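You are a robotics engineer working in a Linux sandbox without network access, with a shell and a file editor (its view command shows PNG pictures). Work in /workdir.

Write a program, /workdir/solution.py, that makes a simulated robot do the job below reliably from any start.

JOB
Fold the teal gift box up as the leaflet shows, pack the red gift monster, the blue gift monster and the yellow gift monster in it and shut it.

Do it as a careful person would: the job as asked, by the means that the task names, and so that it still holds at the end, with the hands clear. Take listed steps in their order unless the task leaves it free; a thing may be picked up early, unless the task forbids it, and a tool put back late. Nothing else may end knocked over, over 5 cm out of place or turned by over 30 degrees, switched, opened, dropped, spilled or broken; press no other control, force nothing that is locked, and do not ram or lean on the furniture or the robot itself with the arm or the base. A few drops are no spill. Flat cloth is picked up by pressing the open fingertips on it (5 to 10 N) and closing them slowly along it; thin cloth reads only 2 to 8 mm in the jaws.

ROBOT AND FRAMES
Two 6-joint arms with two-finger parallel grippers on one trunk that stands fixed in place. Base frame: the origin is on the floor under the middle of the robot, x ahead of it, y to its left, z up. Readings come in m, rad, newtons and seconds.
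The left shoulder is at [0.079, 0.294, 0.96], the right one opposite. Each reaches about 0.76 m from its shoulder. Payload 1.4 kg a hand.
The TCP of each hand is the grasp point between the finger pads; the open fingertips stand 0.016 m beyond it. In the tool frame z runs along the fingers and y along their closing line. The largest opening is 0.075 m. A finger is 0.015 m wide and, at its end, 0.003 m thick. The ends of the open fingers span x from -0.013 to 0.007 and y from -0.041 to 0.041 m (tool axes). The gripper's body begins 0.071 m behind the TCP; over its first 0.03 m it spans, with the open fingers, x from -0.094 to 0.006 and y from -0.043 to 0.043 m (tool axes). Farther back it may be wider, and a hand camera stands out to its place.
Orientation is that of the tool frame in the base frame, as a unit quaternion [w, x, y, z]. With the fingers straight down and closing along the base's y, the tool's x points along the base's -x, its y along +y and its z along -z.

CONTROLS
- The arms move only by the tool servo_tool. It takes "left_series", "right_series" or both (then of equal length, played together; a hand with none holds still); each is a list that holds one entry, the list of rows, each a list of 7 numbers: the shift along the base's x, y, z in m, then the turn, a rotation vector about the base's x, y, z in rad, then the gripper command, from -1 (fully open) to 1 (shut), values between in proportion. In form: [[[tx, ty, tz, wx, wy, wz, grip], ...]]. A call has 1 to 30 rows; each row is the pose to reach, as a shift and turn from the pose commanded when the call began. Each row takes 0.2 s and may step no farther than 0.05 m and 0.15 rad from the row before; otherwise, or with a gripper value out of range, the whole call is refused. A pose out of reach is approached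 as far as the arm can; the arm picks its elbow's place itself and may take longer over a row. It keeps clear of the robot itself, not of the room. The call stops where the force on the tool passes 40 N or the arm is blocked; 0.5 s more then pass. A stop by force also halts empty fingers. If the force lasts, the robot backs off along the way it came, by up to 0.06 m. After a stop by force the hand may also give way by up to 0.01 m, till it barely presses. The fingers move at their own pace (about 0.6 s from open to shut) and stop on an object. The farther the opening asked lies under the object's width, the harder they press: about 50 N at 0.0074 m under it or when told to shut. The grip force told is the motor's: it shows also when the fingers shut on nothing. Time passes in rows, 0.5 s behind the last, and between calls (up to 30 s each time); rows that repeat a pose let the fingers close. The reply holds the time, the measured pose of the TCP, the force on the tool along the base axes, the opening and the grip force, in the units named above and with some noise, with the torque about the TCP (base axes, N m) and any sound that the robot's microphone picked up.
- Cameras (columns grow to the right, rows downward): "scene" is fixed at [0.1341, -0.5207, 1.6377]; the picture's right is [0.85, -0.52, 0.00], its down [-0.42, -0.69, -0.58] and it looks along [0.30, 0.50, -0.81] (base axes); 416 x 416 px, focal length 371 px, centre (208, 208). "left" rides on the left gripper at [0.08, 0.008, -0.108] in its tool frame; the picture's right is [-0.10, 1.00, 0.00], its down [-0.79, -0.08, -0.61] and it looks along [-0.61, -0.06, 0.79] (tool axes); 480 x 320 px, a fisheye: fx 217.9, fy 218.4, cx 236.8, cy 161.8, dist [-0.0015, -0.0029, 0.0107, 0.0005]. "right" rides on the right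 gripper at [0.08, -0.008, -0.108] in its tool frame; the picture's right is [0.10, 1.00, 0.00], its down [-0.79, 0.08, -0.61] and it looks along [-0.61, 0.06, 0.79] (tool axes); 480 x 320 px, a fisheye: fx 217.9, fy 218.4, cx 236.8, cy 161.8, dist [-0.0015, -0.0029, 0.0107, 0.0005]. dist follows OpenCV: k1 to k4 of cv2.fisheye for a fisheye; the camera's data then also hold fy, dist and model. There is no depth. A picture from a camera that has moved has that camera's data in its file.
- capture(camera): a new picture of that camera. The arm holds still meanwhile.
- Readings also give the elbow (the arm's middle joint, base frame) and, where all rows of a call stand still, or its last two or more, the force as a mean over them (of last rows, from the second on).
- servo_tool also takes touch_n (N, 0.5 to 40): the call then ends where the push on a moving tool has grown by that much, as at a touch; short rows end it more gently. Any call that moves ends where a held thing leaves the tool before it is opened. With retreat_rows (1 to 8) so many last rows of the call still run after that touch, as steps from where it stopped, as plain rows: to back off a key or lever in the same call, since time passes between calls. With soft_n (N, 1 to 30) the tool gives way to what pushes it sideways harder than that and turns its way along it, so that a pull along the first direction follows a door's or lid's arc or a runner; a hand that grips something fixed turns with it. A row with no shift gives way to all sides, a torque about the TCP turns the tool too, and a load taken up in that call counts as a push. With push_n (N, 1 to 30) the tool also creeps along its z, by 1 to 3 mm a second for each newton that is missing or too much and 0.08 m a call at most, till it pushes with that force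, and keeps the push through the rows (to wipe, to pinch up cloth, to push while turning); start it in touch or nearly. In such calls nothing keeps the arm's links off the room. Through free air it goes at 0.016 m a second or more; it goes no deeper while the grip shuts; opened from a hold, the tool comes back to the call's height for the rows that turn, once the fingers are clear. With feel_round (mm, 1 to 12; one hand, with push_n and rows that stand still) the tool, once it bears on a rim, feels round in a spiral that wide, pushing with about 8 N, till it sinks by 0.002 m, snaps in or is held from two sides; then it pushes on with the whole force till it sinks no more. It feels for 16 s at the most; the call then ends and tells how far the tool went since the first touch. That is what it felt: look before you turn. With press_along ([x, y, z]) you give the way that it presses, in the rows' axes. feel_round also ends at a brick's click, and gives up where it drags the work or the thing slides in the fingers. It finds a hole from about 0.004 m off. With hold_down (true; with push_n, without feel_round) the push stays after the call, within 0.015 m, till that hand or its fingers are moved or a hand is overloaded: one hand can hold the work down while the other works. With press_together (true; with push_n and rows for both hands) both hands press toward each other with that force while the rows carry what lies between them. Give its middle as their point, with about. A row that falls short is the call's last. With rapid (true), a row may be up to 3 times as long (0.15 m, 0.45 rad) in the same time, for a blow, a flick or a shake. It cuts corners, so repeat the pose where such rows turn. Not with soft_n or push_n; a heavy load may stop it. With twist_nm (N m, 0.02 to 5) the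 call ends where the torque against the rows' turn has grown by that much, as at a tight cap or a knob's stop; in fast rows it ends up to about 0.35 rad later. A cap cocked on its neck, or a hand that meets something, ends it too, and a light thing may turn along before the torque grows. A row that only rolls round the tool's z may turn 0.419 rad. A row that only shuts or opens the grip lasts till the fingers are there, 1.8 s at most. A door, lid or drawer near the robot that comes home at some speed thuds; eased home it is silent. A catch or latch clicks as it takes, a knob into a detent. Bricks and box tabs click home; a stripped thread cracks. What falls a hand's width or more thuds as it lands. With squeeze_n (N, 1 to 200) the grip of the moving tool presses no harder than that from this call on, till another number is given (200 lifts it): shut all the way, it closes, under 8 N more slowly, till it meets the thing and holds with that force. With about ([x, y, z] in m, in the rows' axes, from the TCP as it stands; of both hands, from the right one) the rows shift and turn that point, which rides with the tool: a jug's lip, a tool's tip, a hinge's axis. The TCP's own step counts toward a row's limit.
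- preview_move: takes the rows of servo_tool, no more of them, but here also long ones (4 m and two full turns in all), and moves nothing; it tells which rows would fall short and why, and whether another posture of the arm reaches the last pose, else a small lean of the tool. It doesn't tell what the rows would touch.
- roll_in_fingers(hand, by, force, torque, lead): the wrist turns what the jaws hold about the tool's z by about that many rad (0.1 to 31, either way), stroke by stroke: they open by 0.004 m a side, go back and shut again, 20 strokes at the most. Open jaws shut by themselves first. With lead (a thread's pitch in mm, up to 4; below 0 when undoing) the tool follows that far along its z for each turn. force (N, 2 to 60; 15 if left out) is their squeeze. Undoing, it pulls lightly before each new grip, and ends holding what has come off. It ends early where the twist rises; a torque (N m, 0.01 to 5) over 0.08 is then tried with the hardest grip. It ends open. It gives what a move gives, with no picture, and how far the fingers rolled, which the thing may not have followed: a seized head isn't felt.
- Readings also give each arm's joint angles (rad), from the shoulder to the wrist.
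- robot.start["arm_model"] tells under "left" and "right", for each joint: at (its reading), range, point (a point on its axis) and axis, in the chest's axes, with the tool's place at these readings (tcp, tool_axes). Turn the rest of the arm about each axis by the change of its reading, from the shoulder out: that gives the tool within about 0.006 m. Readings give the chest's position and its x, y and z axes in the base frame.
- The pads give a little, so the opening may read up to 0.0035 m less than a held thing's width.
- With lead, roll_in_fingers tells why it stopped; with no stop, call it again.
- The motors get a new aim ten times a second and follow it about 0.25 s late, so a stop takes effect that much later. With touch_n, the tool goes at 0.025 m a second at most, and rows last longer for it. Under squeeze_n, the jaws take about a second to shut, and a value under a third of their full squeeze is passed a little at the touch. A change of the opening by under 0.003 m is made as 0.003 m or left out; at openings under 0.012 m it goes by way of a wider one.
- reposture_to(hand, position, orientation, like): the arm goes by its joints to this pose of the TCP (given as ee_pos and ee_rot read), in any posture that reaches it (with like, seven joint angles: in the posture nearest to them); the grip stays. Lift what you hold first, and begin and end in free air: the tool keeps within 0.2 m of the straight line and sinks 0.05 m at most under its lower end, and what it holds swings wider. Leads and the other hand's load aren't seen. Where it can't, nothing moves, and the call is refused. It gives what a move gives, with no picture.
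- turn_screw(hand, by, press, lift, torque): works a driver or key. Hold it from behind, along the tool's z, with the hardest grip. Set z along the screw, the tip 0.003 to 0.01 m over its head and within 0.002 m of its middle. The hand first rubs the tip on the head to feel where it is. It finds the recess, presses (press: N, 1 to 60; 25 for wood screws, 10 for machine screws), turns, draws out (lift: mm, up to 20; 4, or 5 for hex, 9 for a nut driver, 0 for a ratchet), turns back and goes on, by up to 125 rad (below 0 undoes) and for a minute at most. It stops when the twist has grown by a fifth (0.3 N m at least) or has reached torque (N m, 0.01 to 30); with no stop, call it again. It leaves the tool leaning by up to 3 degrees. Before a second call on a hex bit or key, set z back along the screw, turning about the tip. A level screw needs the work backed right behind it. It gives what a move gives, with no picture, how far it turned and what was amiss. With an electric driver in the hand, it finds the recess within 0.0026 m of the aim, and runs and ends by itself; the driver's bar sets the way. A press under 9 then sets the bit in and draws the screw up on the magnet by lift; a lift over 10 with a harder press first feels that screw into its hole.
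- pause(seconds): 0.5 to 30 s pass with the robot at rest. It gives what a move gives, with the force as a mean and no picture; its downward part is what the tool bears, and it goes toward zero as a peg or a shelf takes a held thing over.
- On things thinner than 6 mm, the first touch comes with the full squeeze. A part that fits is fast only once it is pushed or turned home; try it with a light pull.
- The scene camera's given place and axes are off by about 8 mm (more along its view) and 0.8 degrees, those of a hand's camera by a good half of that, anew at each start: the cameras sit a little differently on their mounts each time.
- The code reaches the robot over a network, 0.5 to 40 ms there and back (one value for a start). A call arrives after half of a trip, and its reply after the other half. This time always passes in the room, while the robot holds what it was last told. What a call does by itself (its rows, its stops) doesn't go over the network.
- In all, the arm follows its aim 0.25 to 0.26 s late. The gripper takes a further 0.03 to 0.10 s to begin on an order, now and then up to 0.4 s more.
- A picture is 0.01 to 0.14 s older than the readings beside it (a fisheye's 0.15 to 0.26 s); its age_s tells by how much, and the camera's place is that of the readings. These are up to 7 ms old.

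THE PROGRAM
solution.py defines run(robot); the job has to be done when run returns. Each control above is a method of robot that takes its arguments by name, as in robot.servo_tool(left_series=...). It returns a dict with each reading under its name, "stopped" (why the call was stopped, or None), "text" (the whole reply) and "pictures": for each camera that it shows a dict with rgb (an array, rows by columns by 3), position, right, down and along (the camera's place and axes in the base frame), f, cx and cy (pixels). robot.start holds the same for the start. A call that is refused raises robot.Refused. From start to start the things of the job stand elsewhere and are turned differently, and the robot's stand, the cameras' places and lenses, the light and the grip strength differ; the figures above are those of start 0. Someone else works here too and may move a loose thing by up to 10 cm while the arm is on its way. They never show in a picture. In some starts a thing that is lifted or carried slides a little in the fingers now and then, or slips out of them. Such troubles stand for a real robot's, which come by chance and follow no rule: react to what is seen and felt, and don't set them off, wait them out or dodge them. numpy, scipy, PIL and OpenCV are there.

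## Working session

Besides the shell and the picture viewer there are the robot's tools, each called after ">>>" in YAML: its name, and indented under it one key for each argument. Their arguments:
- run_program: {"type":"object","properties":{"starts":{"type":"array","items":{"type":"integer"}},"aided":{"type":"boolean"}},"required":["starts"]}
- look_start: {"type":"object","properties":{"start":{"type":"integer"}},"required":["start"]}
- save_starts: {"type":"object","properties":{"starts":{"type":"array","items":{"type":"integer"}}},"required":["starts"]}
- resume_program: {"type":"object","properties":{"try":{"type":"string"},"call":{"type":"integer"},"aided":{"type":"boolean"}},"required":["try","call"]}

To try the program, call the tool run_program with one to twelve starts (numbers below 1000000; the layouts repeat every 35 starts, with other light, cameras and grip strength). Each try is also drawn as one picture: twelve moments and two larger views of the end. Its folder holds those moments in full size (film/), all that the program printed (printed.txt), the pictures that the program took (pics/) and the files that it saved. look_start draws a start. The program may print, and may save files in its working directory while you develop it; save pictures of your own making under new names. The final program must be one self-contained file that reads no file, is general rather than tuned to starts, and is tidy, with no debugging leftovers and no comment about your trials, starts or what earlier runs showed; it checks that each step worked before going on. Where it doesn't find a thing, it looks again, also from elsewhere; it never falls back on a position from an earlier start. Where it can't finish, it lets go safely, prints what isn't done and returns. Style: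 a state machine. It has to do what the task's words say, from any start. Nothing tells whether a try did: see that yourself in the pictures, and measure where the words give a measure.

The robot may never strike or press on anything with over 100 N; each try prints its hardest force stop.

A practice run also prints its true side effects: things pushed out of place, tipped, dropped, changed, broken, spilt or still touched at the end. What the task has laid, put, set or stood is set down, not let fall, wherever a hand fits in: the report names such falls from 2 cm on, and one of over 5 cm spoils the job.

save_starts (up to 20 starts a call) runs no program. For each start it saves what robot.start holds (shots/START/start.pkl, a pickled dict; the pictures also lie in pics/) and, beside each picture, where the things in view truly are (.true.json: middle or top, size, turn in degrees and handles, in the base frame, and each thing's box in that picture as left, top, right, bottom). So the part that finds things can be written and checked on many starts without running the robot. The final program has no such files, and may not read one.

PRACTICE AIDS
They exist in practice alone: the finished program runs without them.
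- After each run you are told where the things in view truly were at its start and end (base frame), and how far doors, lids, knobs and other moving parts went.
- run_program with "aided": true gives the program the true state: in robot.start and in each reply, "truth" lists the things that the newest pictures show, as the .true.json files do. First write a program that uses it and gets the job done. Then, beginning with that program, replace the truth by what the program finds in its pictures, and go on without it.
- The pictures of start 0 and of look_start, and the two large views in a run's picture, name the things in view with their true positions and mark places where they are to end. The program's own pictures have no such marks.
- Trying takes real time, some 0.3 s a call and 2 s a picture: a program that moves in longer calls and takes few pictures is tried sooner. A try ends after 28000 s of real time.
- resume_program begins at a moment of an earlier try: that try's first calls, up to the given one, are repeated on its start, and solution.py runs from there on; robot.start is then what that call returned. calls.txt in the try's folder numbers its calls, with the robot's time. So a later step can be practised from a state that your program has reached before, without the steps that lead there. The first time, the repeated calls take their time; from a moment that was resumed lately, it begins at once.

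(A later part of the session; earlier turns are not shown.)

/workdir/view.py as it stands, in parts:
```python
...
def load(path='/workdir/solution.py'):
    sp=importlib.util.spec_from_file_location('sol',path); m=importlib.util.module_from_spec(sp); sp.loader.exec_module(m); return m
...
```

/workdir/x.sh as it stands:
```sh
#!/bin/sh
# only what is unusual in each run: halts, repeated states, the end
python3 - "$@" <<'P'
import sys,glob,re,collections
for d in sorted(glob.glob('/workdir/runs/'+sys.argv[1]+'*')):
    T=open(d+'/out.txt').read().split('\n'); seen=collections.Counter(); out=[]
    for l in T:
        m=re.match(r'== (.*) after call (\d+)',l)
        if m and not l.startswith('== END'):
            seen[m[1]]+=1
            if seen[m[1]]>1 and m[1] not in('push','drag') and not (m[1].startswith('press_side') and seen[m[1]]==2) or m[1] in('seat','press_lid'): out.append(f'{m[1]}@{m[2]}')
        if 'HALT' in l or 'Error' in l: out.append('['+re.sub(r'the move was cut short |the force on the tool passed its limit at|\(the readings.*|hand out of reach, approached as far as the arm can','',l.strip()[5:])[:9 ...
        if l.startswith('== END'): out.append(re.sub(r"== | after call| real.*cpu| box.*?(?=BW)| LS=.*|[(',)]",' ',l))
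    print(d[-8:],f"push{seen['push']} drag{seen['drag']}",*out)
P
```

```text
truly, at the start (base frame, m): teal gift box middle [0.329, 0.015, 0.741], turned -14.0 degrees; gift monster middle [0.328, -0.256, 0.76], turned -69.0 degrees; teal gift box inside top [0.329, 0.016, 0.743], turned -14.0 degrees; gift monster middle [0.403, -0.227, 0.759], turned -69.0 degrees; gift monster middle [0.478, -0.198, 0.76], turned -69.0 degrees; teal gift box left side middle [0.218, 0.042, 0.741], turned to -0.0 degrees (shut 90.0, open 0.0); teal gift box back wall middle [0.352, 0.11, 0.741], turned to -0.0 degrees (shut 90.0, open 0.0); teal gift box left back ear middle [0.242, 0.137, 0.741], turned to 0.0 degrees (shut 90.0, open 0.0); teal gift box front wall middle [0.305, -0.081, 0.741], turned to -0.0 degrees (shut 90.0, open 0.0); teal gift box left front ear middle [0.194, -0.055, 0.741], turned to -0.0 degrees (shut 90.0, open 0.0); gift tray middle [0.403, -0.227, 0.745], turned -69.0 degrees; teal gift box wall top middle [0.298, -0.108, 0.741], turned to -0.0 degrees (shut 90.0, open 0.0); teal gift box inner wall middle [0.291, -0.135, 0.741], turned to -0.0 degrees (shut 90.0, open 0.0); teal gift box right side middle [0.439, -0.013, 0.741], turned to 0.0 degrees (shut 90.0, open 0.0); teal gift box right back ear middle [0.462, 0.083, 0.741], turned to 0.0 degrees (shut 90.0, open 0.0); teal gift box lid middle [0.375, 0.201, 0.741], turned to 0.0 degrees (shut 90.0, open 0.0)
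truly, at the end (base frame, m): teal gift box wall top middle [0.409, -0.044, 0.791], turned to 81.7 degrees (shut 90.0, open 0.0); teal gift box front wall middle [0.409, -0.047, 0.766], turned to 89.5 degrees (shut 90.0, open 0.0); teal gift box inner wall middle [0.409, -0.04, 0.767], turned to 97.3 degrees (shut 90.0, open 0.0); teal gift box back wall middle [0.42, 0.102, 0.766], turned to 87.6 degrees (shut 90.0, open 0.0); teal gift box lid middle [0.415, 0.034, 0.787], turned to 95.1 degrees (shut 90.0, open 0.0); teal gift box left side middle [0.326, 0.034, 0.766], turned to 89.9 degrees (shut 90.0, open 0.0); teal gift box left lid wing middle [0.332, 0.038, 0.769], turned to 94.5 degrees (shut 90.0, open 0.0); gift tray middle [0.403, -0.227, 0.745], turned -69.0 degrees; teal gift box right side middle [0.503, 0.02, 0.766], turned to 91.1 degrees (shut 90.0, open 0.0)
truly, parts that move: teal gift box left side turns from 90 (shut) to 0 (open) degrees: -0 at the start, -2.9 to 160.8 on the way, 89.9 at the end; teal gift box back wall turns from 90 (shut) to 0 (open) degrees: -0 at the start, -2.2 to 90.5 on the way, 87.6 at the end; teal gift box left back ear turns from 90 (shut) to 0 (open) degrees: 0 at the start, -78.1 to 172.1 on the way, 89.4 at the end; teal gift box front wall turns from 90 (shut) to 0 (open) degrees: -0 at the start, -0 to 90.6 on the way, 89.5 at the end; teal gift box left front ear turns from 90 (shut) to 0 (open) degrees: -0 at the start, -78.1 to 172.1 on the way, 89.6 at the end; teal gift box wall top turns from 90 (shut) to 0 (open) degrees: -0 at the start, -0 to 98.6 on the way, 81.7 at the end; teal gift box inner wall turns from 90 (shut) to 0 (open) degrees: -0 at the start, -0 to 109.6 on the way, 97.3 at the end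; teal gift box right side turns from 90 (shut) to 0 (open) degrees: 0 at the start, -0.1 to 160.8 on the way, 91.1 at the end

start 86: the program ran to its end; ended at 683 s after 439 calls; force stops 0; side effects: none; picture: runs/099_start86/film.png
truly, at the start (base frame, m): teal gift box middle [0.355, 0.198, 0.741], turned -159.0 degrees; gift monster middle [0.262, -0.147, 0.76], turned -105.0 degrees; teal gift box inside top [0.356, 0.196, 0.743], turned -159.0 degrees; gift monster middle [0.341, -0.168, 0.759], turned -105.0 degrees; gift monster middle [0.418, -0.189, 0.76], turned -105.0 degrees; teal gift box right back ear middle [0.284, 0.065, 0.741], turned to 0.0 degrees (shut 90.0, open 0.0); teal gift box right side middle [0.249, 0.157, 0.741], turned to 0.0 degrees (shut 90.0, open 0.0); teal gift box right lid wing middle [0.329, -0.022, 0.741], turned to 0.0 degrees (shut 90.0, open 0.0); teal gift box back wall middle [0.391, 0.105, 0.741], turned to -0.0 degrees (shut 90.0, open 0.0); gift tray middle [0.34, -0.168, 0.745], turned -105.0 degrees; teal gift box lid middle [0.424, 0.018, 0.741], turned to 0.0 degrees (shut 90.0, open 0.0); teal gift box right front ear middle [0.214, 0.25, 0.741], turned to -0.0 degrees (shut 90.0, open 0.0); teal gift box lid flap middle [0.456, -0.065, 0.741], turned to 0.0 degrees (shut 90.0, open 0.0); teal gift box front wall middle [0.32, 0.29, 0.741], turned to -0.0 degrees (shut 90.0, open 0.0); teal gift box left back ear middle [0.496, 0.146, 0.741], turned to 0.0 degrees (shut 90.0, open 0.0); teal gift box wall top middle [0.31, 0.316, 0.741], turned to -0.0 degrees (shut 90.0, open 0.0)
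truly, at the end (base frame, m): teal gift box wall top middle [0.443, -0.023, 0.791], turned to 83.2 degrees (shut 90.0, open 0.0); teal gift box front wall middle [0.442, -0.026, 0.766], turned to 89.5 degrees (shut 90.0, open 0.0); teal gift box inner wall middle [0.443, -0.019, 0.767], turned to 95.9 degrees (shut 90.0, open 0.0); teal gift box back wall middle [0.448, 0.123, 0.766], turned to 87.6 degrees (shut 90.0, open 0.0); teal gift box lid middle [0.445, 0.055, 0.787], turned to 95.1 degrees (shut 90.0, open 0.0); gift tray middle [0.361, -0.159, 0.745], turned -105.0 degrees; teal gift box left side middle [0.356, 0.051, 0.766], turned to 89.8 degrees (shut 90.0, open 0.0); teal gift box left lid wing middle [0.362, 0.056, 0.768], turned to 94.3 degrees (shut 90.0, open 0.0); teal gift box right side middle [0.533, 0.045, 0.766], turned to 91.4 degrees (shut 90.0, open 0.0); gift box leaflet middle [0.829, 0.253, 0.873], turned -80.0 degrees; orange jumper middle [0.613, -0.437, 0.769], its own corners (two of the hem, then the upper outer ends) [[0.719, -0.444, 0.744], [0.515, -0.507, 0.743], [0.559, -0.448, 0.743], [0.61, -0.386, 0.743]], the middle of its top edge [0.644, -0.491, 0.741], 17% lying open
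truly, parts that move: teal gift box right back ear turns from 90 (shut) to 0 (open) degrees: 0 at the start, -76.8 to 172.1 on the way, 89.5 at the end; teal gift box right side turns from 90 (shut) to 0 (open) degrees: 0 at the start, -0.1 to 160.4 on the way, 91.4 at the end; teal gift box right lid wing turns from 90 (shut) to 0 (open) degrees: 0 at the start, 0 to 172 on the way, 94.1 at the end; teal gift box back wall turns from 90 (shut) to 0 (open) degrees: -0 at the start, -2.4 to 90.5 on the way, 87.6 at the end; teal gift box lid turns from 90 (shut) to 0 (open) degrees: 0 at the start, -0.9 to 95.1 on the way, 95.1 at the end; teal gift box right front ear turns from 90 (shut) to 0 (open) degrees: -0 at the start, -76.8 to 172 on the way, 89.6 at the end; teal gift box lid flap turns from 90 (shut) to 0 (open) degrees: 0 at the start, 0 to 119.9 on the way, 84.6 at the end; teal gift box front wall turns from 90 (shut) to 0 (open) degrees: -0 at the start, -0.1 to 90.7 on the way, 89.5 at the end

start 87: the program ran to its end; ended at 634 s after 403 calls; force stops 0; side effects: none; picture: runs/099_start87/film.png
truly, at the start (base frame, m): teal gift box middle [0.428, 0.101, 0.741], turned -87.0 degrees; gift monster middle [0.471, -0.133, 0.76], turned -122.0 degrees; teal gift box inside top [0.43, 0.101, 0.743], turned -87.0 degrees; gift monster middle [0.54, -0.176, 0.759], turned -122.0 degrees; gift monster middle [0.608, -0.218, 0.76], turned -122.0 degrees; teal gift box front wall middle [0.33, 0.095, 0.741], turned to -0.0 degrees (shut 90.0, open 0.0); teal gift box wall top middle [0.302, 0.094, 0.741], turned to -0.0 degrees (shut 90.0, open 0.0); teal gift box inner wall middle [0.275, 0.092, 0.741], turned to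 -0.0 degrees (shut 90.0, open 0.0); teal gift box left front ear middle [0.322, 0.208, 0.741], turned to -0.0 degrees (shut 90.0, open 0.0); teal gift box right front ear middle [0.335, -0.018, 0.741], turned to -0.0 degrees (shut 90.0, open 0.0); teal gift box left side middle [0.422, 0.214, 0.741], turned to 0.0 degrees (shut 90.0, open 0.0); teal gift box right side middle [0.435, -0.013, 0.741], turned to 0.0 degrees (shut 90.0, open 0.0); gift tray middle [0.539, -0.176, 0.745], turned -122.0 degrees; teal gift box back wall middle [0.527, 0.107, 0.741], turned to -0.0 degrees (shut 90.0, open 0.0); teal gift box left back ear middle [0.52, 0.22, 0.741], turned to 0.0 degrees (shut 90.0, open 0.0); teal gift box right back ear middle [0.533, -0.007, 0.741], turned to 0.0 degrees (shut 90.0, open 0.0)
truly, at the end (base frame, m): teal gift box wall top middle [0.418, -0.022, 0.791], turned to 84.5 degrees (shut 90.0, open 0.0); teal gift box front wall middle [0.418, -0.025, 0.766], turned to 89.4 degrees (shut 90.0, open 0.0); teal gift box inner wall middle [0.418, -0.018, 0.767], turned to 94.6 degrees (shut 90.0, open 0.0); teal gift box back wall middle [0.424, 0.124, 0.766], turned to 87.6 degrees (shut 90.0, open 0.0); teal gift box lid middle [0.421, 0.056, 0.787], turned to 95.1 degrees (shut 90.0, open 0.0); teal gift box left side middle [0.332, 0.052, 0.766], turned to 90.3 degrees (shut 90.0, open 0.0); teal gift box left lid wing middle [0.338, 0.057, 0.769], turned to 94.5 degrees (shut 90.0, open 0.0); teal gift box right side middle [0.509, 0.045, 0.766], turned to 91.3 degrees (shut 90.0, open 0.0); gift tray middle [0.539, -0.176, 0.745], turned -122.0 degrees
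truly, parts that move: teal gift box front wall turns from 90 (shut) to 0 (open) degrees: -0 at the start, -0 to 90.7 on the way, 89.4 at the end; teal gift box wall top turns from 90 (shut) to 0 (open) degrees: -0 at the start, -0 to 98.2 on the way, 84.5 at the end; teal gift box inner wall turns from 90 (shut) to 0 (open) degrees: -0 at the start, -0 to 109.8 on the way, 94.6 at the end; teal gift box left front ear turns from 90 (shut) to 0 (open) degrees: -0 at the start, -78.8 to 172 on the way, 89.6 at the end; teal gift box right front ear turns from 90 (shut) to 0 (open) degrees: -0 at the start, -77.4 to 172 on the way, 89.6 at the end; teal gift box left side turns from 90 (shut) to 0 (open) degrees: 0 at the start, -2.8 to 161.1 on the way, 90.3 at the end; teal gift box right side turns from 90 (shut) to 0 (open) degrees: 0 at the start, -0.1 to 160.6 on the way, 91.3 at the end; teal gift box back wall turns from 90 (shut) to 0 (open) degrees: -0 at the start, -2.2 to 90.5 on the way, 87.6 at the end

start 88: the program ran to its end; ended at 779 s after 475 calls; force stops 0; side effects: none; picture: runs/099_start88/film.png
truly, at the start (base frame, m): teal gift box middle [0.415, 0.253, 0.741], turned -105.0 degrees; gift monster middle [0.424, -0.104, 0.76], turned -51.0 degrees; teal gift box inside top [0.416, 0.253, 0.743], turned -105.0 degrees; gift monster middle [0.487, -0.052, 0.759], turned -51.0 degrees; gift monster middle [0.549, -0.002, 0.76], turned -51.0 degrees; teal gift box right front ear middle [0.289, 0.17, 0.741], turned to -0.0 degrees (shut 90.0, open 0.0); teal gift box right side middle [0.385, 0.144, 0.741], turned to 0.0 degrees (shut 90.0, open 0.0); teal gift box front wall middle [0.319, 0.279, 0.741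], turned to -0.0 degrees (shut 90.0, open 0.0); teal gift box wall top middle [0.292, 0.286, 0.741], turned to -0.0 degrees (shut 90.0, open 0.0); teal gift box inner wall middle [0.266, 0.293, 0.741], turned to 0.0 degrees (shut 90.0, open 0.0); teal gift box right back ear middle [0.48, 0.118, 0.741], turned to 0.0 degrees (shut 90.0, open 0.0); orange jumper middle [0.613, -0.337, 0.769], its own corners (two of the hem, then the upper outer ends) [[0.719, -0.344, 0.744], [0.515, -0.408, 0.743], [0.559, -0.348, 0.743], [0.61, -0.286, 0.743]], the middle of its top edge [0.644, -0.392, 0.741], 17% lying open; teal gift box back wall middle [0.51, 0.228, 0.741], turned to -0.0 degrees (shut 90.0, open 0.0); teal gift box left front ear middle [0.348, 0.389, 0.741], turned to -0.0 degrees (shut 90.0, open 0.0); teal gift box left side middle [0.444, 0.363, 0.741], turned to 0.0 degrees (shut 90.0, open 0.0); gift tray middle [0.486, -0.053, 0.745], turned -51.0 degrees
truly, at the end (base frame, m): teal gift box wall top middle [0.332, 0.008, 0.791], turned to 89.0 degrees (shut 90.0, open 0.0); teal gift box front wall middle [0.331, 0.005, 0.766], turned to 89.4 degrees (shut 90.0, open 0.0); teal gift box inner wall middle [0.333, 0.012, 0.766], turned to 90.2 degrees (shut 90.0, open 0.0); teal gift box back wall middle [0.373, 0.148, 0.766], turned to 87.6 degrees (shut 90.0, open 0.0); teal gift box lid middle [0.354, 0.083, 0.787], turned to 95.1 degrees (shut 90.0, open 0.0); teal gift box left lid wing middle [0.274, 0.104, 0.769], turned to 96.2 degrees (shut 90.0, open 0.0); teal gift box left side middle [0.267, 0.101, 0.766], turned to 91.0 degrees (shut 90.0, open 0.0); teal gift box right side middle [0.437, 0.051, 0.766], turned to 91.6 degrees (shut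 90.0, open 0.0); gift tray middle [0.486, -0.053, 0.745], turned -51.0 degrees; orange jumper middle [0.613, -0.337, 0.769], its own corners (two of the hem, then the upper outer ends) [[0.719, -0.344, 0.744], [0.515, -0.408, 0.743], [0.559, -0.348, 0.743], [0.61, -0.286, 0.743]], the middle of its top edge [0.644, -0.392, 0.741], 17% lying open
truly, parts that move: teal gift box right front ear turns from 90 (shut) to 0 (open) degrees: -0 at the start, -74.5 to 172 on the way, 89.6 at the end; teal gift box right side turns from 90 (shut) to 0 (open) degrees: 0 at the start, -0.1 to 159.7 on the way, 91.6 at the end; teal gift box front wall turns from 90 (shut) to 0 (open) degrees: -0 at the start, -0 to 90.7 on the way, 89.4 at the end; teal gift box wall top turns from 90 (shut) to 0 (open) degrees: -0 at the start, -0 to 98.8 on the way, 89 at the end; teal gift box inner wall turns from 90 (shut) to 0 (open) degrees: 0 at the start, 0 to 109.9 on the way, 90.2 at the end; teal gift box right back ear turns from 90 (shut) to 0 (open) degrees: 0 at the start, -74.5 to 172 on the way, 89.5 at the end; teal gift box back wall turns from 90 (shut) to 0 (open) degrees: -0 at the start, -2.3 to 90.5 on the way, 87.6 at the end; teal gift box left front ear turns from 90 (shut) to 0 (open) degrees: -0 at the start, -78.9 to 172 on the way, 89.6 at the end

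start 89: the program ran to its end; ended at 771 s after 490 calls; force stops 1, the hardest at 40 N; side effects: none; picture: runs/099_start89/film.png
truly, at the start (base frame, m): teal gift box middle [0.479, 0.207, 0.741], turned 20.0 degrees; gift monster middle [0.583, -0.051, 0.76], turned 109.0 degrees; teal gift box inside top [0.478, 0.209, 0.743], turned 20.0 degrees; gift monster middle [0.506, -0.077, 0.759], turned 109.0 degrees; gift monster middle [0.431, -0.103, 0.76], turned 109.0 degrees; teal gift box left side middle [0.372, 0.169, 0.741], turned to 0.0 degrees (shut 90.0, open 0.0); teal gift box left back ear middle [0.339, 0.261, 0.741], turned to 0.0 degrees (shut 90.0, open 0.0); teal gift box left front ear middle [0.406, 0.075, 0.741], turned to -0.0 degrees (shut 90.0, open 0.0); teal gift box back wall middle [0.446, 0.3, 0.741], turned to -0.0 degrees (shut 90.0, open 0.0); teal gift box left lid wing middle [0.316, 0.356, 0.741], turned to 0.0 degrees (shut 90.0, open 0.0); gift tray middle [0.507, -0.077, 0.745], turned 109.0 degrees; teal gift box front wall middle [0.513, 0.114, 0.741], turned to -0.0 degrees (shut 90.0, open 0.0); teal gift box lid middle [0.414, 0.388, 0.741], turned to 0.0 degrees (shut 90.0, open 0.0); teal gift box wall top middle [0.522, 0.088, 0.741], turned to -0.0 degrees (shut 90.0, open 0.0); teal gift box inner wall middle [0.531, 0.062, 0.741], turned to -0.0 degrees (shut 90.0, open 0.0); teal gift box right side middle [0.586, 0.246, 0.741], turned to 0.0 degrees (shut 90.0, open 0.0)
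truly, at the end (base frame, m): teal gift box wall top middle [0.416, -0.01, 0.791], turned to 85.2 degrees (shut 90.0, open 0.0); teal gift box front wall middle [0.416, -0.014, 0.766], turned to 89.4 degrees (shut 90.0, open 0.0); teal gift box inner wall middle [0.416, -0.007, 0.767], turned to 93.9 degrees (shut 90.0, open 0.0); teal gift box back wall middle [0.422, 0.136, 0.766], turned to 87.6 degrees (shut 90.0, open 0.0); teal gift box lid middle [0.419, 0.068, 0.787], turned to 95.1 degrees (shut 90.0, open 0.0); teal gift box left side middle [0.33, 0.065, 0.766], turned to 89.8 degrees (shut 90.0, open 0.0); teal gift box left lid wing middle [0.336, 0.069, 0.769], turned to 94.6 degrees (shut 90.0, open 0.0); gift tray middle [0.508, -0.08, 0.745], turned 109.0 degrees; teal gift box right side middle [0.508, 0.057, 0.766], turned to 90.7 degrees (shut 90.0, open 0.0); orange jumper middle [0.613, -0.387, 0.769], its own corners (two of the hem, then the upper outer ends) [[0.719, -0.394, 0.744], [0.515, -0.457, 0.743], [0.559, -0.398, 0.743], [0.61, -0.336, 0.743]], the middle of its top edge [0.644, -0.441, 0.741], 17% lying open
truly, parts that move: teal gift box left side turns from 90 (shut) to 0 (open) degrees: 0 at the start, -2.7 to 161.5 on the way, 89.8 at the end; teal gift box left back ear turns from 90 (shut) to 0 (open) degrees: 0 at the start, -78.9 to 172.1 on the way, 89.4 at the end; teal gift box left front ear turns from 90 (shut) to 0 (open) degrees: -0 at the start, -78.9 to 172 on the way, 89.6 at the end; teal gift box back wall turns from 90 (shut) to 0 (open) degrees: -0 at the start, -3.1 to 90.6 on the way, 87.6 at the end; teal gift box left lid wing turns from 90 (shut) to 0 (open) degrees: 0 at the start, 0 to 172 on the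 way, 94.6 at the end; teal gift box front wall turns from 90 (shut) to 0 (open) degrees: -0 at the start, -0 to 90.7 on the way, 89.4 at the end; teal gift box lid turns from 90 (shut) to 0 (open) degrees: 0 at the start, -0.9 to 95.1 on the way, 95.1 at the end; teal gift box wall top turns from 90 (shut) to 0 (open) degrees: -0 at the start, -0 to 98.5 on the way, 85.2 at the end

start 90: the program ran to its end; ended at 695 s after 455 calls; force stops 1, the hardest at 40 N; side effects: none; picture: runs/099_start90/film.png
truly, at the start (base frame, m): teal gift box middle [0.46, 0.11, 0.741], turned -117.0 degrees; gift monster middle [0.466, -0.161, 0.76], turned -110.0 degrees; teal gift box inside top [0.461, 0.109, 0.743], turned -117.0 degrees; gift monster middle [0.542, -0.19, 0.759], turned -110.0 degrees; gift monster middle [0.617, -0.217, 0.76], turned -110.0 degrees; teal gift box right front ear middle [0.319, 0.054, 0.741], turned to -0.0 degrees (shut 90.0, open 0.0); teal gift box front wall middle [0.372, 0.155, 0.741], turned to -0.0 degrees (shut 90.0, open 0.0); teal gift box wall top middle [0.347, 0.167, 0.741], turned to -0.0 degrees (shut 90.0, open 0.0); teal gift box right side middle [0.409, 0.009, 0.741], turned to 0.0 degrees (shut 90.0, open 0.0); teal gift box inner wall middle [0.322, 0.18, 0.741], turned to 0.0 degrees (shut 90.0, open 0.0); teal gift box right back ear middle [0.496, -0.035, 0.741], turned to 0.0 degrees (shut 90.0, open 0.0); teal gift box left front ear middle [0.422, 0.257, 0.741], turned to -0.0 degrees (shut 90.0, open 0.0); teal gift box back wall middle [0.548, 0.066, 0.741], turned to -0.0 degrees (shut 90.0, open 0.0); teal gift box left side middle [0.511, 0.212, 0.741], turned to 0.0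 degrees (shut 90.0, open 0.0); gift tray middle [0.541, -0.189, 0.745], turned -110.0 degrees; teal gift box left back ear middle [0.599, 0.167, 0.741], turned to 0.0 degrees (shut 90.0, open 0.0)
truly, at the end (base frame, m): teal gift box wall top middle [0.4, -0.01, 0.791], turned to 86.5 degrees (shut 90.0, open 0.0); teal gift box left back ear middle [0.365, 0.141, 0.766], turned to 89.5 degrees (shut 90.0, open 0.0); teal gift box front wall middle [0.399, -0.013, 0.766], turned to 89.4 degrees (shut 90.0, open 0.0); teal gift box inner wall middle [0.401, -0.006, 0.767], turned to 92.6 degrees (shut 90.0, open 0.0); teal gift box back wall middle [0.427, 0.134, 0.766], turned to 87.6 degrees (shut 90.0, open 0.0); teal gift box lid middle [0.414, 0.067, 0.787], turned to 94.8 degrees (shut 90.0, open 0.0); teal gift box left lid wing middle [0.332, 0.08, 0.769], turned to 94.6 degrees (shut 90.0, open 0.0); teal gift box left side middle [0.325, 0.076, 0.766], turned to 89.7 degrees (shut 90.0, open 0.0); teal gift box right side middle [0.5, 0.044, 0.766], turned to 91.6 degrees (shut 90.0, open 0.0); gift tray middle [0.541, -0.189, 0.745], turned -110.0 degrees
truly, parts that move: teal gift box right front ear turns from 90 (shut) to 0 (open) degrees: -0 at the start, -75.5 to 172 on the way, 89.6 at the end; teal gift box front wall turns from 90 (shut) to 0 (open) degrees: -0 at the start, -0 to 90.7 on the way, 89.4 at the end; teal gift box wall top turns from 90 (shut) to 0 (open) degrees: -0 at the start, -0.1 to 98 on the way, 86.5 at the end; teal gift box right side turns from 90 (shut) to 0 (open) degrees: 0 at the start, -0.1 to 160 on the way, 91.6 at the end; teal gift box inner wall turns from 90 (shut) to 0 (open) degrees: 0 at the start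, 0 to 110 on the way, 92.6 at the end; teal gift box right back ear turns from 90 (shut) to 0 (open) degrees: 0 at the start, -75.5 to 172.1 on the way, 89.5 at the end; teal gift box left front ear turns from 90 (shut) to 0 (open) degrees: -0 at the start, -78.8 to 172 on the way, 89.6 at the end; teal gift box back wall turns from 90 (shut) to 0 (open) degrees: -0 at the start, -2.3 to 90.5 on the way, 87.6 at the end

start 91: the program ran to its end; ended at 725 s after 469 calls; force stops 0; side effects: none; picture: runs/099_start91/film.png
truly, at the start (base frame, m): teal gift box middle [0.34, 0.239, 0.741], turned 5.0 degrees; gift monster middle [0.494, -0.134, 0.76], turned 71.0 degrees; teal gift box inside top [0.34, 0.24, 0.743], turned 5.0 degrees; gift monster middle [0.417, -0.109, 0.759], turned 72.0 degrees; gift monster middle [0.341, -0.084, 0.76], turned 72.0 degrees; teal gift box front wall middle [0.349, 0.14, 0.741], turned to -0.0 degrees (shut 90.0, open 0.0); teal gift box left side middle [0.227, 0.228, 0.741], turned to 0.0 degrees (shut 90.0, open 0.0); teal gift box wall top middle [0.352, 0.112, 0.741], turned to -0.0 degrees (shut 90.0, open 0.0); teal gift box back wall middle [0.332, 0.337, 0.741], turned to -0.0 degrees (shut 90.0, open 0.0); teal gift box right side middle [0.454, 0.249, 0.741], turned to 0.0 degrees (shut 90.0, open 0.0); teal gift box left front ear middle [0.236, 0.129, 0.741], turned to -0.0 degrees (shut 90.0, open 0.0); teal gift box inner wall middle [0.354, 0.085, 0.741], turned to -0.0 degrees (shut 90.0, open 0.0); teal gift box left back ear middle [0.219, 0.326, 0.741], turned to 0.0 degrees (shut 90.0, open 0.0); teal gift box right front ear middle [0.462, 0.149, 0.741], turned to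 -0.0 degrees (shut 90.0, open 0.0); teal gift box right back ear middle [0.445, 0.347, 0.741], turned to 0.0 degrees (shut 90.0, open 0.0); orange jumper middle [0.613, -0.387, 0.769], its own corners (two of the hem, then the upper outer ends) [[0.719, -0.394, 0.744], [0.515, -0.457, 0.743], [0.559, -0.398, 0.743], [0.61, -0.336, 0.743]], the middle of its top edge [0.644, -0.441, 0.741], 17% lying open
truly, at the end (base frame, m): teal gift box wall top middle [0.418, 0.004, 0.791], turned to 83.5 degrees (shut 90.0, open 0.0); teal gift box front wall middle [0.419, 0.001, 0.766], turned to 89.5 degrees (shut 90.0, open 0.0); teal gift box inner wall middle [0.418, 0.008, 0.767], turned to 95.6 degrees (shut 90.0, open 0.0); teal gift box back wall middle [0.415, 0.15, 0.766], turned to 87.6 degrees (shut 90.0, open 0.0); gift tray middle [0.413, -0.117, 0.745], turned 75.0 degrees; teal gift box lid middle [0.416, 0.082, 0.787], turned to 95.1 degrees (shut 90.0, open 0.0); teal gift box left side middle [0.328, 0.073, 0.766], turned to 91.4 degrees (shut 90.0, open 0.0); teal gift box left lid wing middle [0.333, 0.078, 0.768], turned to 94.3 degrees (shut 90.0, open 0.0); teal gift box right side middle [0.505, 0.078, 0.766], turned to 91.4 degrees (shut 90.0, open 0.0); orange jumper middle [0.613, -0.387, 0.769], its own corners (two of the hem, then the upper outer ends) [[0.719, -0.394, 0.744], [0.515, -0.457, 0.743], [0.559, -0.398, 0.743], [0.61, -0.336, 0.743]], the middle of its top edge [0.644, -0.441, 0.741], 17% lying open
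truly, parts that move: teal gift box front wall turns from 90 (shut) to 0 (open) degrees: -0 at the start, -0 to 90.7 on the way, 89.5 at the end; teal gift box left side turns from 90 (shut) to 0 (open) degrees: 0 at the start, -2.8 to 161.3 on the way, 91.4 at the end; teal gift box wall top turns from 90 (shut) to 0 (open) degrees: -0 at the start, -0 to 98.4 on the way, 83.5 at the end; teal gift box back wall turns from 90 (shut) to 0 (open) degrees: -0 at the start, -2 to 90.5 on the way, 87.6 at the end; teal gift box right side turns from 90 (shut) to 0 (open) degrees: 0 at the start, -0.1 to 160.1 on the way, 91.4 at the end; teal gift box left front ear turns from 90 (shut) to 0 (open) degrees: -0 at the start, -78.8 to 172 on the way, 89.6 at the end; teal gift box inner wall turns from 90 (shut) to 0 (open) degrees: -0 at the start, -0 to 110 on the way, 95.6 at the end; teal gift box left back ear turns from 90 (shut) to 0 (open) degrees: 0 at the start, -78.8 to 172 on the way, 89.5 at the end

start 92: the program ran to its end; ended at 719 s after 471 calls; force stops 1, the hardest at 40 N; side effects: none; picture: runs/099_start92/film.png
truly, at the start (base frame, m): teal gift box middle [0.342, 0.158, 0.741], turned 10.0 degrees; gift monster middle [0.281, -0.116, 0.76], turned -126.0 degrees; teal gift box inside top [0.342, 0.16, 0.743], turned 10.0 degrees; gift monster middle [0.347, -0.163, 0.759], turned -126.0 degrees; gift monster middle [0.413, -0.209, 0.76], turned -126.0 degrees; gift tray middle [0.347, -0.162, 0.745], turned -126.0 degrees; teal gift box front wall middle [0.36, 0.061, 0.741], turned to -0.0 degrees (shut 90.0, open 0.0); teal gift box left side middle [0.231, 0.138, 0.741], turned to 0.0 degrees (shut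 90.0, open 0.0); teal gift box left front ear middle [0.249, 0.039, 0.741], turned to -0.0 degrees (shut 90.0, open 0.0); teal gift box wall top middle [0.365, 0.033, 0.741], turned to -0.0 degrees (shut 90.0, open 0.0); teal gift box inner wall middle [0.37, 0.007, 0.741], turned to -0.0 degrees (shut 90.0, open 0.0); teal gift box back wall middle [0.325, 0.255, 0.741], turned to -0.0 degrees (shut 90.0, open 0.0); teal gift box left back ear middle [0.213, 0.234, 0.741], turned to 0.0 degrees (shut 90.0, open 0.0); teal gift box right side middle [0.454, 0.178, 0.741], turned to 0.0 degrees (shut 90.0, open 0.0); teal gift box right front ear middle [0.472, 0.08, 0.741], turned to -0.0 degrees (shut 90.0, open 0.0); teal gift box right back ear middle [0.436, 0.275, 0.741], turned to 0.0 degrees (shut 90.0, open 0.0)
truly, at the end (base frame, m): teal gift box wall top middle [0.383, -0.032, 0.791], turned to 85.0 degrees (shut 90.0, open 0.0); teal gift box front wall middle [0.383, -0.036, 0.766], turned to 89.4 degrees (shut 90.0, open 0.0); teal gift box inner wall middle [0.384, -0.029, 0.767], turned to 94.2 degrees (shut 90.0, open 0.0); teal gift box back wall middle [0.408, 0.112, 0.766], turned to 87.6 degrees (shut 90.0, open 0.0); gift tray middle [0.347, -0.162, 0.745], turned -126.0 degrees; teal gift box lid middle [0.396, 0.045, 0.788], turned to 94.7 degrees (shut 90.0, open 0.0); teal gift box left lid wing middle [0.314, 0.056, 0.769], turned to 95.6 degrees (shut 90.0, open 0.0); teal gift box left side middle [0.308, 0.052, 0.766], turned to 90.7 degrees (shut 90.0, open 0.0); teal gift box right side middle [0.482, 0.023, 0.766], turned to 91.3 degrees (shut 90.0, open 0.0)
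truly, parts that move: teal gift box front wall turns from 90 (shut) to 0 (open) degrees: -0 at the start, -0 to 90.7 on the way, 89.4 at the end; teal gift box left side turns from 90 (shut) to 0 (open) degrees: 0 at the start, -2.9 to 161.4 on the way, 90.7 at the end; teal gift box left front ear turns from 90 (shut) to 0 (open) degrees: -0 at the start, -78.8 to 172 on the way, 89.6 at the end; teal gift box wall top turns from 90 (shut) to 0 (open) degrees: -0 at the start, -0 to 98.7 on the way, 85 at the end; teal gift box inner wall turns from 90 (shut) to 0 (open) degrees: -0 at the start, -0 to 110.3 on the way, 94.2 at the end; teal gift box back wall turns from 90 (shut) to 0 (open) degrees: -0 at the start, -2.1 to 90.5 on the way, 87.6 at the end; teal gift box left back ear turns from 90 (shut) to 0 (open) degrees: 0 at the start, -78.9 to 172.1 on the way, 89.5 at the end; teal gift box right side turns from 90 (shut) to 0 (open) degrees: 0 at the start, -0.1 to 160.5 on the way, 91.3 at the end

start 93: the program ran to its end; ended at 669 s after 428 calls; force stops 0; side effects: none; picture: runs/099_start93/film.png
truly, at the start (base frame, m): teal gift box middle [0.439, 0.131, 0.741], turned 6.0 degrees; gift monster middle [0.392, -0.147, 0.76], turned -88.0 degrees; teal gift box inside top [0.439, 0.132, 0.743], turned 6.0 degrees; gift monster middle [0.473, -0.145, 0.759], turned -88.0 degrees; gift monster middle [0.553, -0.143, 0.76], turned -88.0 degrees; teal gift box left side middle [0.326, 0.118, 0.741], turned to 0.0 degrees (shut 90.0, open 0.0); teal gift box left front ear middle [0.337, 0.019, 0.741], turned to -0.0 degrees (shut 90.0, open 0.0); teal gift box left back ear middle [0.315, 0.215, 0.741], turned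 to 0.0 degrees (shut 90.0, open 0.0); teal gift box front wall middle [0.45, 0.032, 0.741], turned to -0.0 degrees (shut 90.0, open 0.0); teal gift box wall top middle [0.453, 0.005, 0.741], turned to -0.0 degrees (shut 90.0, open 0.0); teal gift box inner wall middle [0.456, -0.023, 0.741], turned to -0.0 degrees (shut 90.0, open 0.0); teal gift box back wall middle [0.428, 0.229, 0.741], turned to -0.0 degrees (shut 90.0, open 0.0); teal gift box left lid wing middle [0.314, 0.313, 0.741], turned to 0.0 degrees (shut 90.0, open 0.0); teal gift box lid middle [0.417, 0.322, 0.741], turned to 0.0 degrees (shut 90.0, open 0.0); teal gift box right side middle [0.552, 0.143, 0.741], turned to 0.0 degrees (shut 90.0, open 0.0); teal gift box right front ear middle [0.563, 0.044, 0.741], turned to -0.0 degrees (shut 90.0, open 0.0)
truly, at the end (base frame, m): teal gift box wall top middle [0.427, -0.022, 0.791], turned to 85.7 degrees (shut 90.0, open 0.0); teal gift box front wall middle [0.427, -0.026, 0.766], turned to 89.4 degrees (shut 90.0, open 0.0); teal gift box inner wall middle [0.427, -0.019, 0.767], turned to 93.6 degrees (shut 90.0, open 0.0); teal gift box back wall middle [0.426, 0.124, 0.766], turned to 87.6 degrees (shut 90.0, open 0.0); teal gift box lid middle [0.426, 0.056, 0.787], turned to 95.1 degrees (shut 90.0, open 0.0); teal gift box left side middle [0.338, 0.048, 0.766], turned to 90.6 degrees (shut 90.0, open 0.0); teal gift box left lid wing middle [0.343, 0.053, 0.769], turned to 94.6 degrees (shut 90.0, open 0.0); gift tray middle [0.472, -0.145, 0.745], turned -88.0 degrees; teal gift box right side middle [0.515, 0.049, 0.766], turned to 90.8 degrees (shut 90.0, open 0.0)
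truly, parts that move: teal gift box left side turns from 90 (shut) to 0 (open) degrees: 0 at the start, -2.8 to 161.2 on the way, 90.6 at the end; teal gift box left front ear turns from 90 (shut) to 0 (open) degrees: -0 at the start, -78.9 to 172.1 on the way, 89.6 at the end; teal gift box left back ear turns from 90 (shut) to 0 (open) degrees: 0 at the start, -78.9 to 172.1 on the way, 89.5 at the end; teal gift box front wall turns from 90 (shut) to 0 (open) degrees: -0 at the start, -0 to 90.7 on the way, 89.4 at the end; teal gift box wall top turns from 90 (shut) to 0 (open) degrees: -0 at the start, -0 to 98.4 on the way, 85.7 at the end; teal gift box inner wall turns from 90 (shut) to 0 (open) degrees: -0 at the start, -0 to 110.3 on the way, 93.6 at the end; teal gift box back wall turns from 90 (shut) to 0 (open) degrees: -0 at the start, -2.5 to 90.5 on the way, 87.6 at the end; teal gift box left lid wing turns from 90 (shut) to 0 (open) degrees: 0 at the start, 0 to 172 on the way, 94.6 at the end
```

```bash
cd /workdir && ./x.sh 099; for s in 86 89 91; do grep -h "MON" runs/099_start$s/out.txt | tail -2; done; for d in runs/099_*; do grep -h MON $d/out.txt | tail -1; done
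```

```text
_start82 push1 drag3 [413 the box is not as it was] shut@420  END   done     439 t=688.4 =56 BW=88 LID=95 LF=85 
_start83 push1 drag2  END   done     421 t=641.0 =36 BW=88 LID=95 LF=85 
_start84 push1 drag3  END   done     432 t=677.6 =53 BW=88 LID=95 LF=85 
_start85 push3 drag2 [430 the box is not as it was] shut@437  END   done     456 t=718.7 =58 BW=88 LID=95 LF=85 
_start86 push3 drag2  END   done     439 t=683.2 =42 BW=88 LID=95 LF=85 
_start87 push0 drag2  END   done     403 t=633.8 =40 BW=88 LID=95 LF=85 
_start88 push2 drag6 [414 the right hand cannot reach [447. 126. 855.]]  END   done     475 t=779.4 =164 BW=88 LID=95 LF=85 
_start89 push3 drag4 [206 (stopped in row 2 (right hand):  40 N ] fold_ear right back@215 press_wing right@353  END   done     490 t=771.3 =66 BW=88 LID=95 LF=85 
_start90 push4 drag2 [41 (stopped in row 9 (right hand):  40 N ]  END   done     455 t=695.2 =46 BW=88 LID=95 LF=85 
_start91 push4 drag3 [443 the box is not as it was] shut@450  END   done     469 t=725.3 =52 BW=88 LID=95 LF=85 
_start92 push4 drag3 [125 (stopped in row 10 (left hand):  40 N ]  END   done     471 t=719.5 =50 BW=88 LID=95 LF=85 
_start93 push2 drag2  END   done     428 t=669.2 =41 BW=88 LID=95 LF=84 
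420 MON r[-48, 41] b[25, 44] y[-3, -7] ['blue', 'red', 'yellow'] | [-42, 40, 19] [31, 43, 18] [3, -1, 19]
439 MON r[-44, 53] b[28, 59] y[4, 7] ['blue', 'red', 'yellow'] | [-42, 39, 19] [2, -4, 19] [2, -4, 19]
471 MON r[-42, 29] b[39, 35] y[-4, -14] ['blue', 'red', 'yellow'] | [-39, 32, 19] [38, 35, 18] [-1, -11, 19]
490 MON r[-40, 38] b[41, 47] y[0, -3] ['blue', 'red', 'yellow'] | [-39, 30, 19] [38, 32, 18] [-1, -15, 19]
450 MON r[-45, 39] b[34, 40] y[-3, -8] ['blue', 'red', 'yellow'] | [-43, 34, 19] [36, 32, 18] [-2, -5, 19]
469 MON r[-38, 47] b[41, 50] y[4, 0] ['blue', 'red', 'yellow'] | [-44, 35, 19] [35, 34, 18] [-2, -6, 19]
439 MON r[-40, 41] b[40, 52] y[-1, 2] ['blue', 'red', 'yellow'] | [-41, 32, 19] [36, 31, 18] [-5, -12, 19]
421 MON r[-44, 41] b[25, 55] y[-7, 7] ['blue', 'red', 'yellow'] | [-40, 35, 19] [32, 40, 18] [-4, 0, 19]
432 MON r[-39, 49] b[44, 45] y[5, -5] ['blue', 'red', 'yellow'] | [-44, 37, 19] [39, 33, 18] [1, -10, 19]
456 MON r[-37, 39] b[41, 44] y[2, -1] ['blue', 'red', 'yellow'] | [36, 39, 18] [-4, -6, 19] [-4, -6, 19]
439 MON r[-44, 53] b[28, 59] y[4, 7] ['blue', 'red', 'yellow'] | [-42, 39, 19] [2, -4, 19] [2, -4, 19]
403 MON r[-41, 38] b[36, 45] y[1, 1] ['blue', 'red', 'yellow'] | [-37, 36, 19] [40, 37, 18] [4, -4, 19]
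475 MON r[-42, 45] b[38, 46] y[-8, 7] ['blue', 'red', 'yellow'] | [-42, 34, 19] [38, 41, 18] [-7, 2, 19]
490 MON r[-40, 38] b[41, 47] y[0, -3] ['blue', 'red', 'yellow'] | [-39, 30, 19] [38, 32, 18] [-1, -15, 19]
455 MON r[-40, 31] b[40, 31] y[-2, -9] ['blue', 'red', 'yellow'] | [-38, 39, 19] [41, 39, 18] [-2, -2, 19]
469 MON r[-38, 47] b[41, 50] y[4, 0] ['blue', 'red', 'yellow'] | [-44, 35, 19] [35, 34, 18] [-2, -6, 19]
471 MON r[-43, 41] b[36, 39] y[1, -7] ['blue', 'red', 'yellow'] | [-37, 29, 19] [42, 36, 18] [5, -4, 19]
428 MON r[-41, 38] b[36, 54] y[0, 8] ['blue', 'red', 'yellow'] | [-42, 31, 19] [37, 39, 18] [0, -2, 19]
```

```bash
cd /workdir/tmp && cat > tr.py <<'E'
import sys,pickle,glob,numpy as np
for s in sys.argv[1:]:
    for d in sorted(glob.glob(f'/workdir/runs/{s}*')):
        L=pickle.load(open(d+'/log.pkl','rb')); last={}; out=[]
        for e in L:
            for k,t in e['truth'].items():
                if t['n']!=e['n'] or not any(w in k for w in ('tray','jumper','leaflet','basket')): continue
                p=np.r_[np.array(t['centre'][:2])*1000,t.get('yaw',0) or 0]
                if k in last and np.abs(p-last[k][0]).max()>1.9: out.append(f"{k} {last[k][1]}..{e['n']} ({last[k][2]} .. {e['tag']}) {(p-last[k][0]).round()}")
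                last[k]=p,e['n'],e['tag']
        if out: print(d[-12:],*out,sep='\n   ')
E
python3 tr.py 099 097 093; cd ..; grep -B4 -A3 "HALT" runs/099_start90/out.txt | cut -c1-220; grep -B4 -A3 "HALT" runs/099_start92/out.txt | cut -c1-220;  grep -B4 -A3 "HALT" runs/099_start89/out.txt | cut -c1-260
```

```text
/099_start86
   gift tray 358..359 (pack red .. pack red) [11. -2.  0.]
   gift tray 359..374 (pack red .. pack blue) [10. 11.  0.]
/099_start89
   gift tray 479..486 (shut .. shut) [ 0. -3.  0.]
/099_start91
   gift tray 46..47 (push .. push) [-4. -8.  3.]
/097_start72
   gift box leaflet 53..323 (push .. press_wing left) [5. 0. 0.]
/093_start51
   gift tray 399..400 (pack red .. pack red) [19. -4.  0.]
/093_start61
   gift box leaflet 86..374 (push .. press_wing left) [3. 0. 0.]
== push after call 35 t=49.5
 39 READY [5.1 1.3 0.3] 54234 0  | 
 40 down [104 135   0] [-41.  20.  20.] -> [422. 135. -82.] goal [428 130 -83]: R tip(129 140 3) err(5 -4 4) F(-1 1 -3) g0.0 | box [389  97 742] -102 t0 
   ODD 41 stopped in row 9 (right hand): the force on the tool passed its limit at 40 N (the readings are from after the stop); the commanded pose is now the me
   HALT 41 the move was cut short (stopped in row 9 (right hand): the force on the tool passed its limit at 40 N (the readings are from after the stop); the commanded pose is now the measured one)
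 50 LOOK [5.  1.8 0.5] 117817 0  | box [389  97 742] -102 t0 
== push after call 50 t=69.9
 54 READY [4.9 0.9 0.3] 54358 0  | 
122 top 154: L tip(-57 -2 26) err(-12 -2 -1) F(17 2 -24) g29.2 | box [414 141 741] -69 t0 LS=161 LFE=-78 LBE=-78 RS=46
123 top 155: L tip(-57 -3 25) err(-12 -3 -1) F(18 2 -26) g29.0 | box [414 141 741] -69 t0 LS=161 LFE=-79 LBE=-79 RS=46
124 top 158: L tip(-57 -3 24) err(-12 -3 -3) F(18 1 -28) g29.0 | box [414 141 741] -69 t0 LS=161 LFE=-79 LBE=-79 RS=46
   ODD 125 stopped in row 10 (left hand): the force on the tool passed its limit at 40 N (the readings are from after the stop); the commanded pose is now the me
   HALT 125 the move was cut short (stopped in row 10 (left hand): the force on the tool passed its limit at 40 N (the readings are from after the stop); the commanded pose is now the measured one)
134 LOOK [14.6 -1.9 -0.2] 134429 0  | box [413 141 741] -69 t0 LS=94 LFE=-43 LBE=-43 RS=46
== press_side right after call 134 t=188.9
138 READY [14.5 -1.8 -0.3] 72728 73 LS:99/94 | 
199 LOOK [ 3.8 -7.4 -1.1] 118790 0 LS:90/84 LBE:97/93 RBE:-37/-33 | box [428 139 741] -63 t0 LS=84 LFE=93 LBE=93 RS=89 RFE=93 RBE=-33
== fold_ear right back after call 199 t=311.2
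203 READY [ 4.1 -7.9 -1.5] 53230 507 LBE:97/93 | 
   ODD 206 stopped in row 2 (right hand): the force on the tool passed its limit at 40 N (the readings are from after the stop); the commanded pose is now the me
   HALT 206 the move was cut short (stopped in row 2 (right hand): the force on the tool passed its limit at 40 N (the readings are from after the stop); the commanded pose is now the measured one)
215 LOOK [ 4.5 -8.5 -1.3] 92767 0 LBE:97/93 | box [433 135 741] -63 t0 LS=84 LFE=93 LBE=93 RS=90 RFE=93 RBE=-30
== fold_ear right back after call 215 t=328.1
219 READY [ 4.2 -8.4 -1.4] 52926 507 LBE:97/93 | 
```

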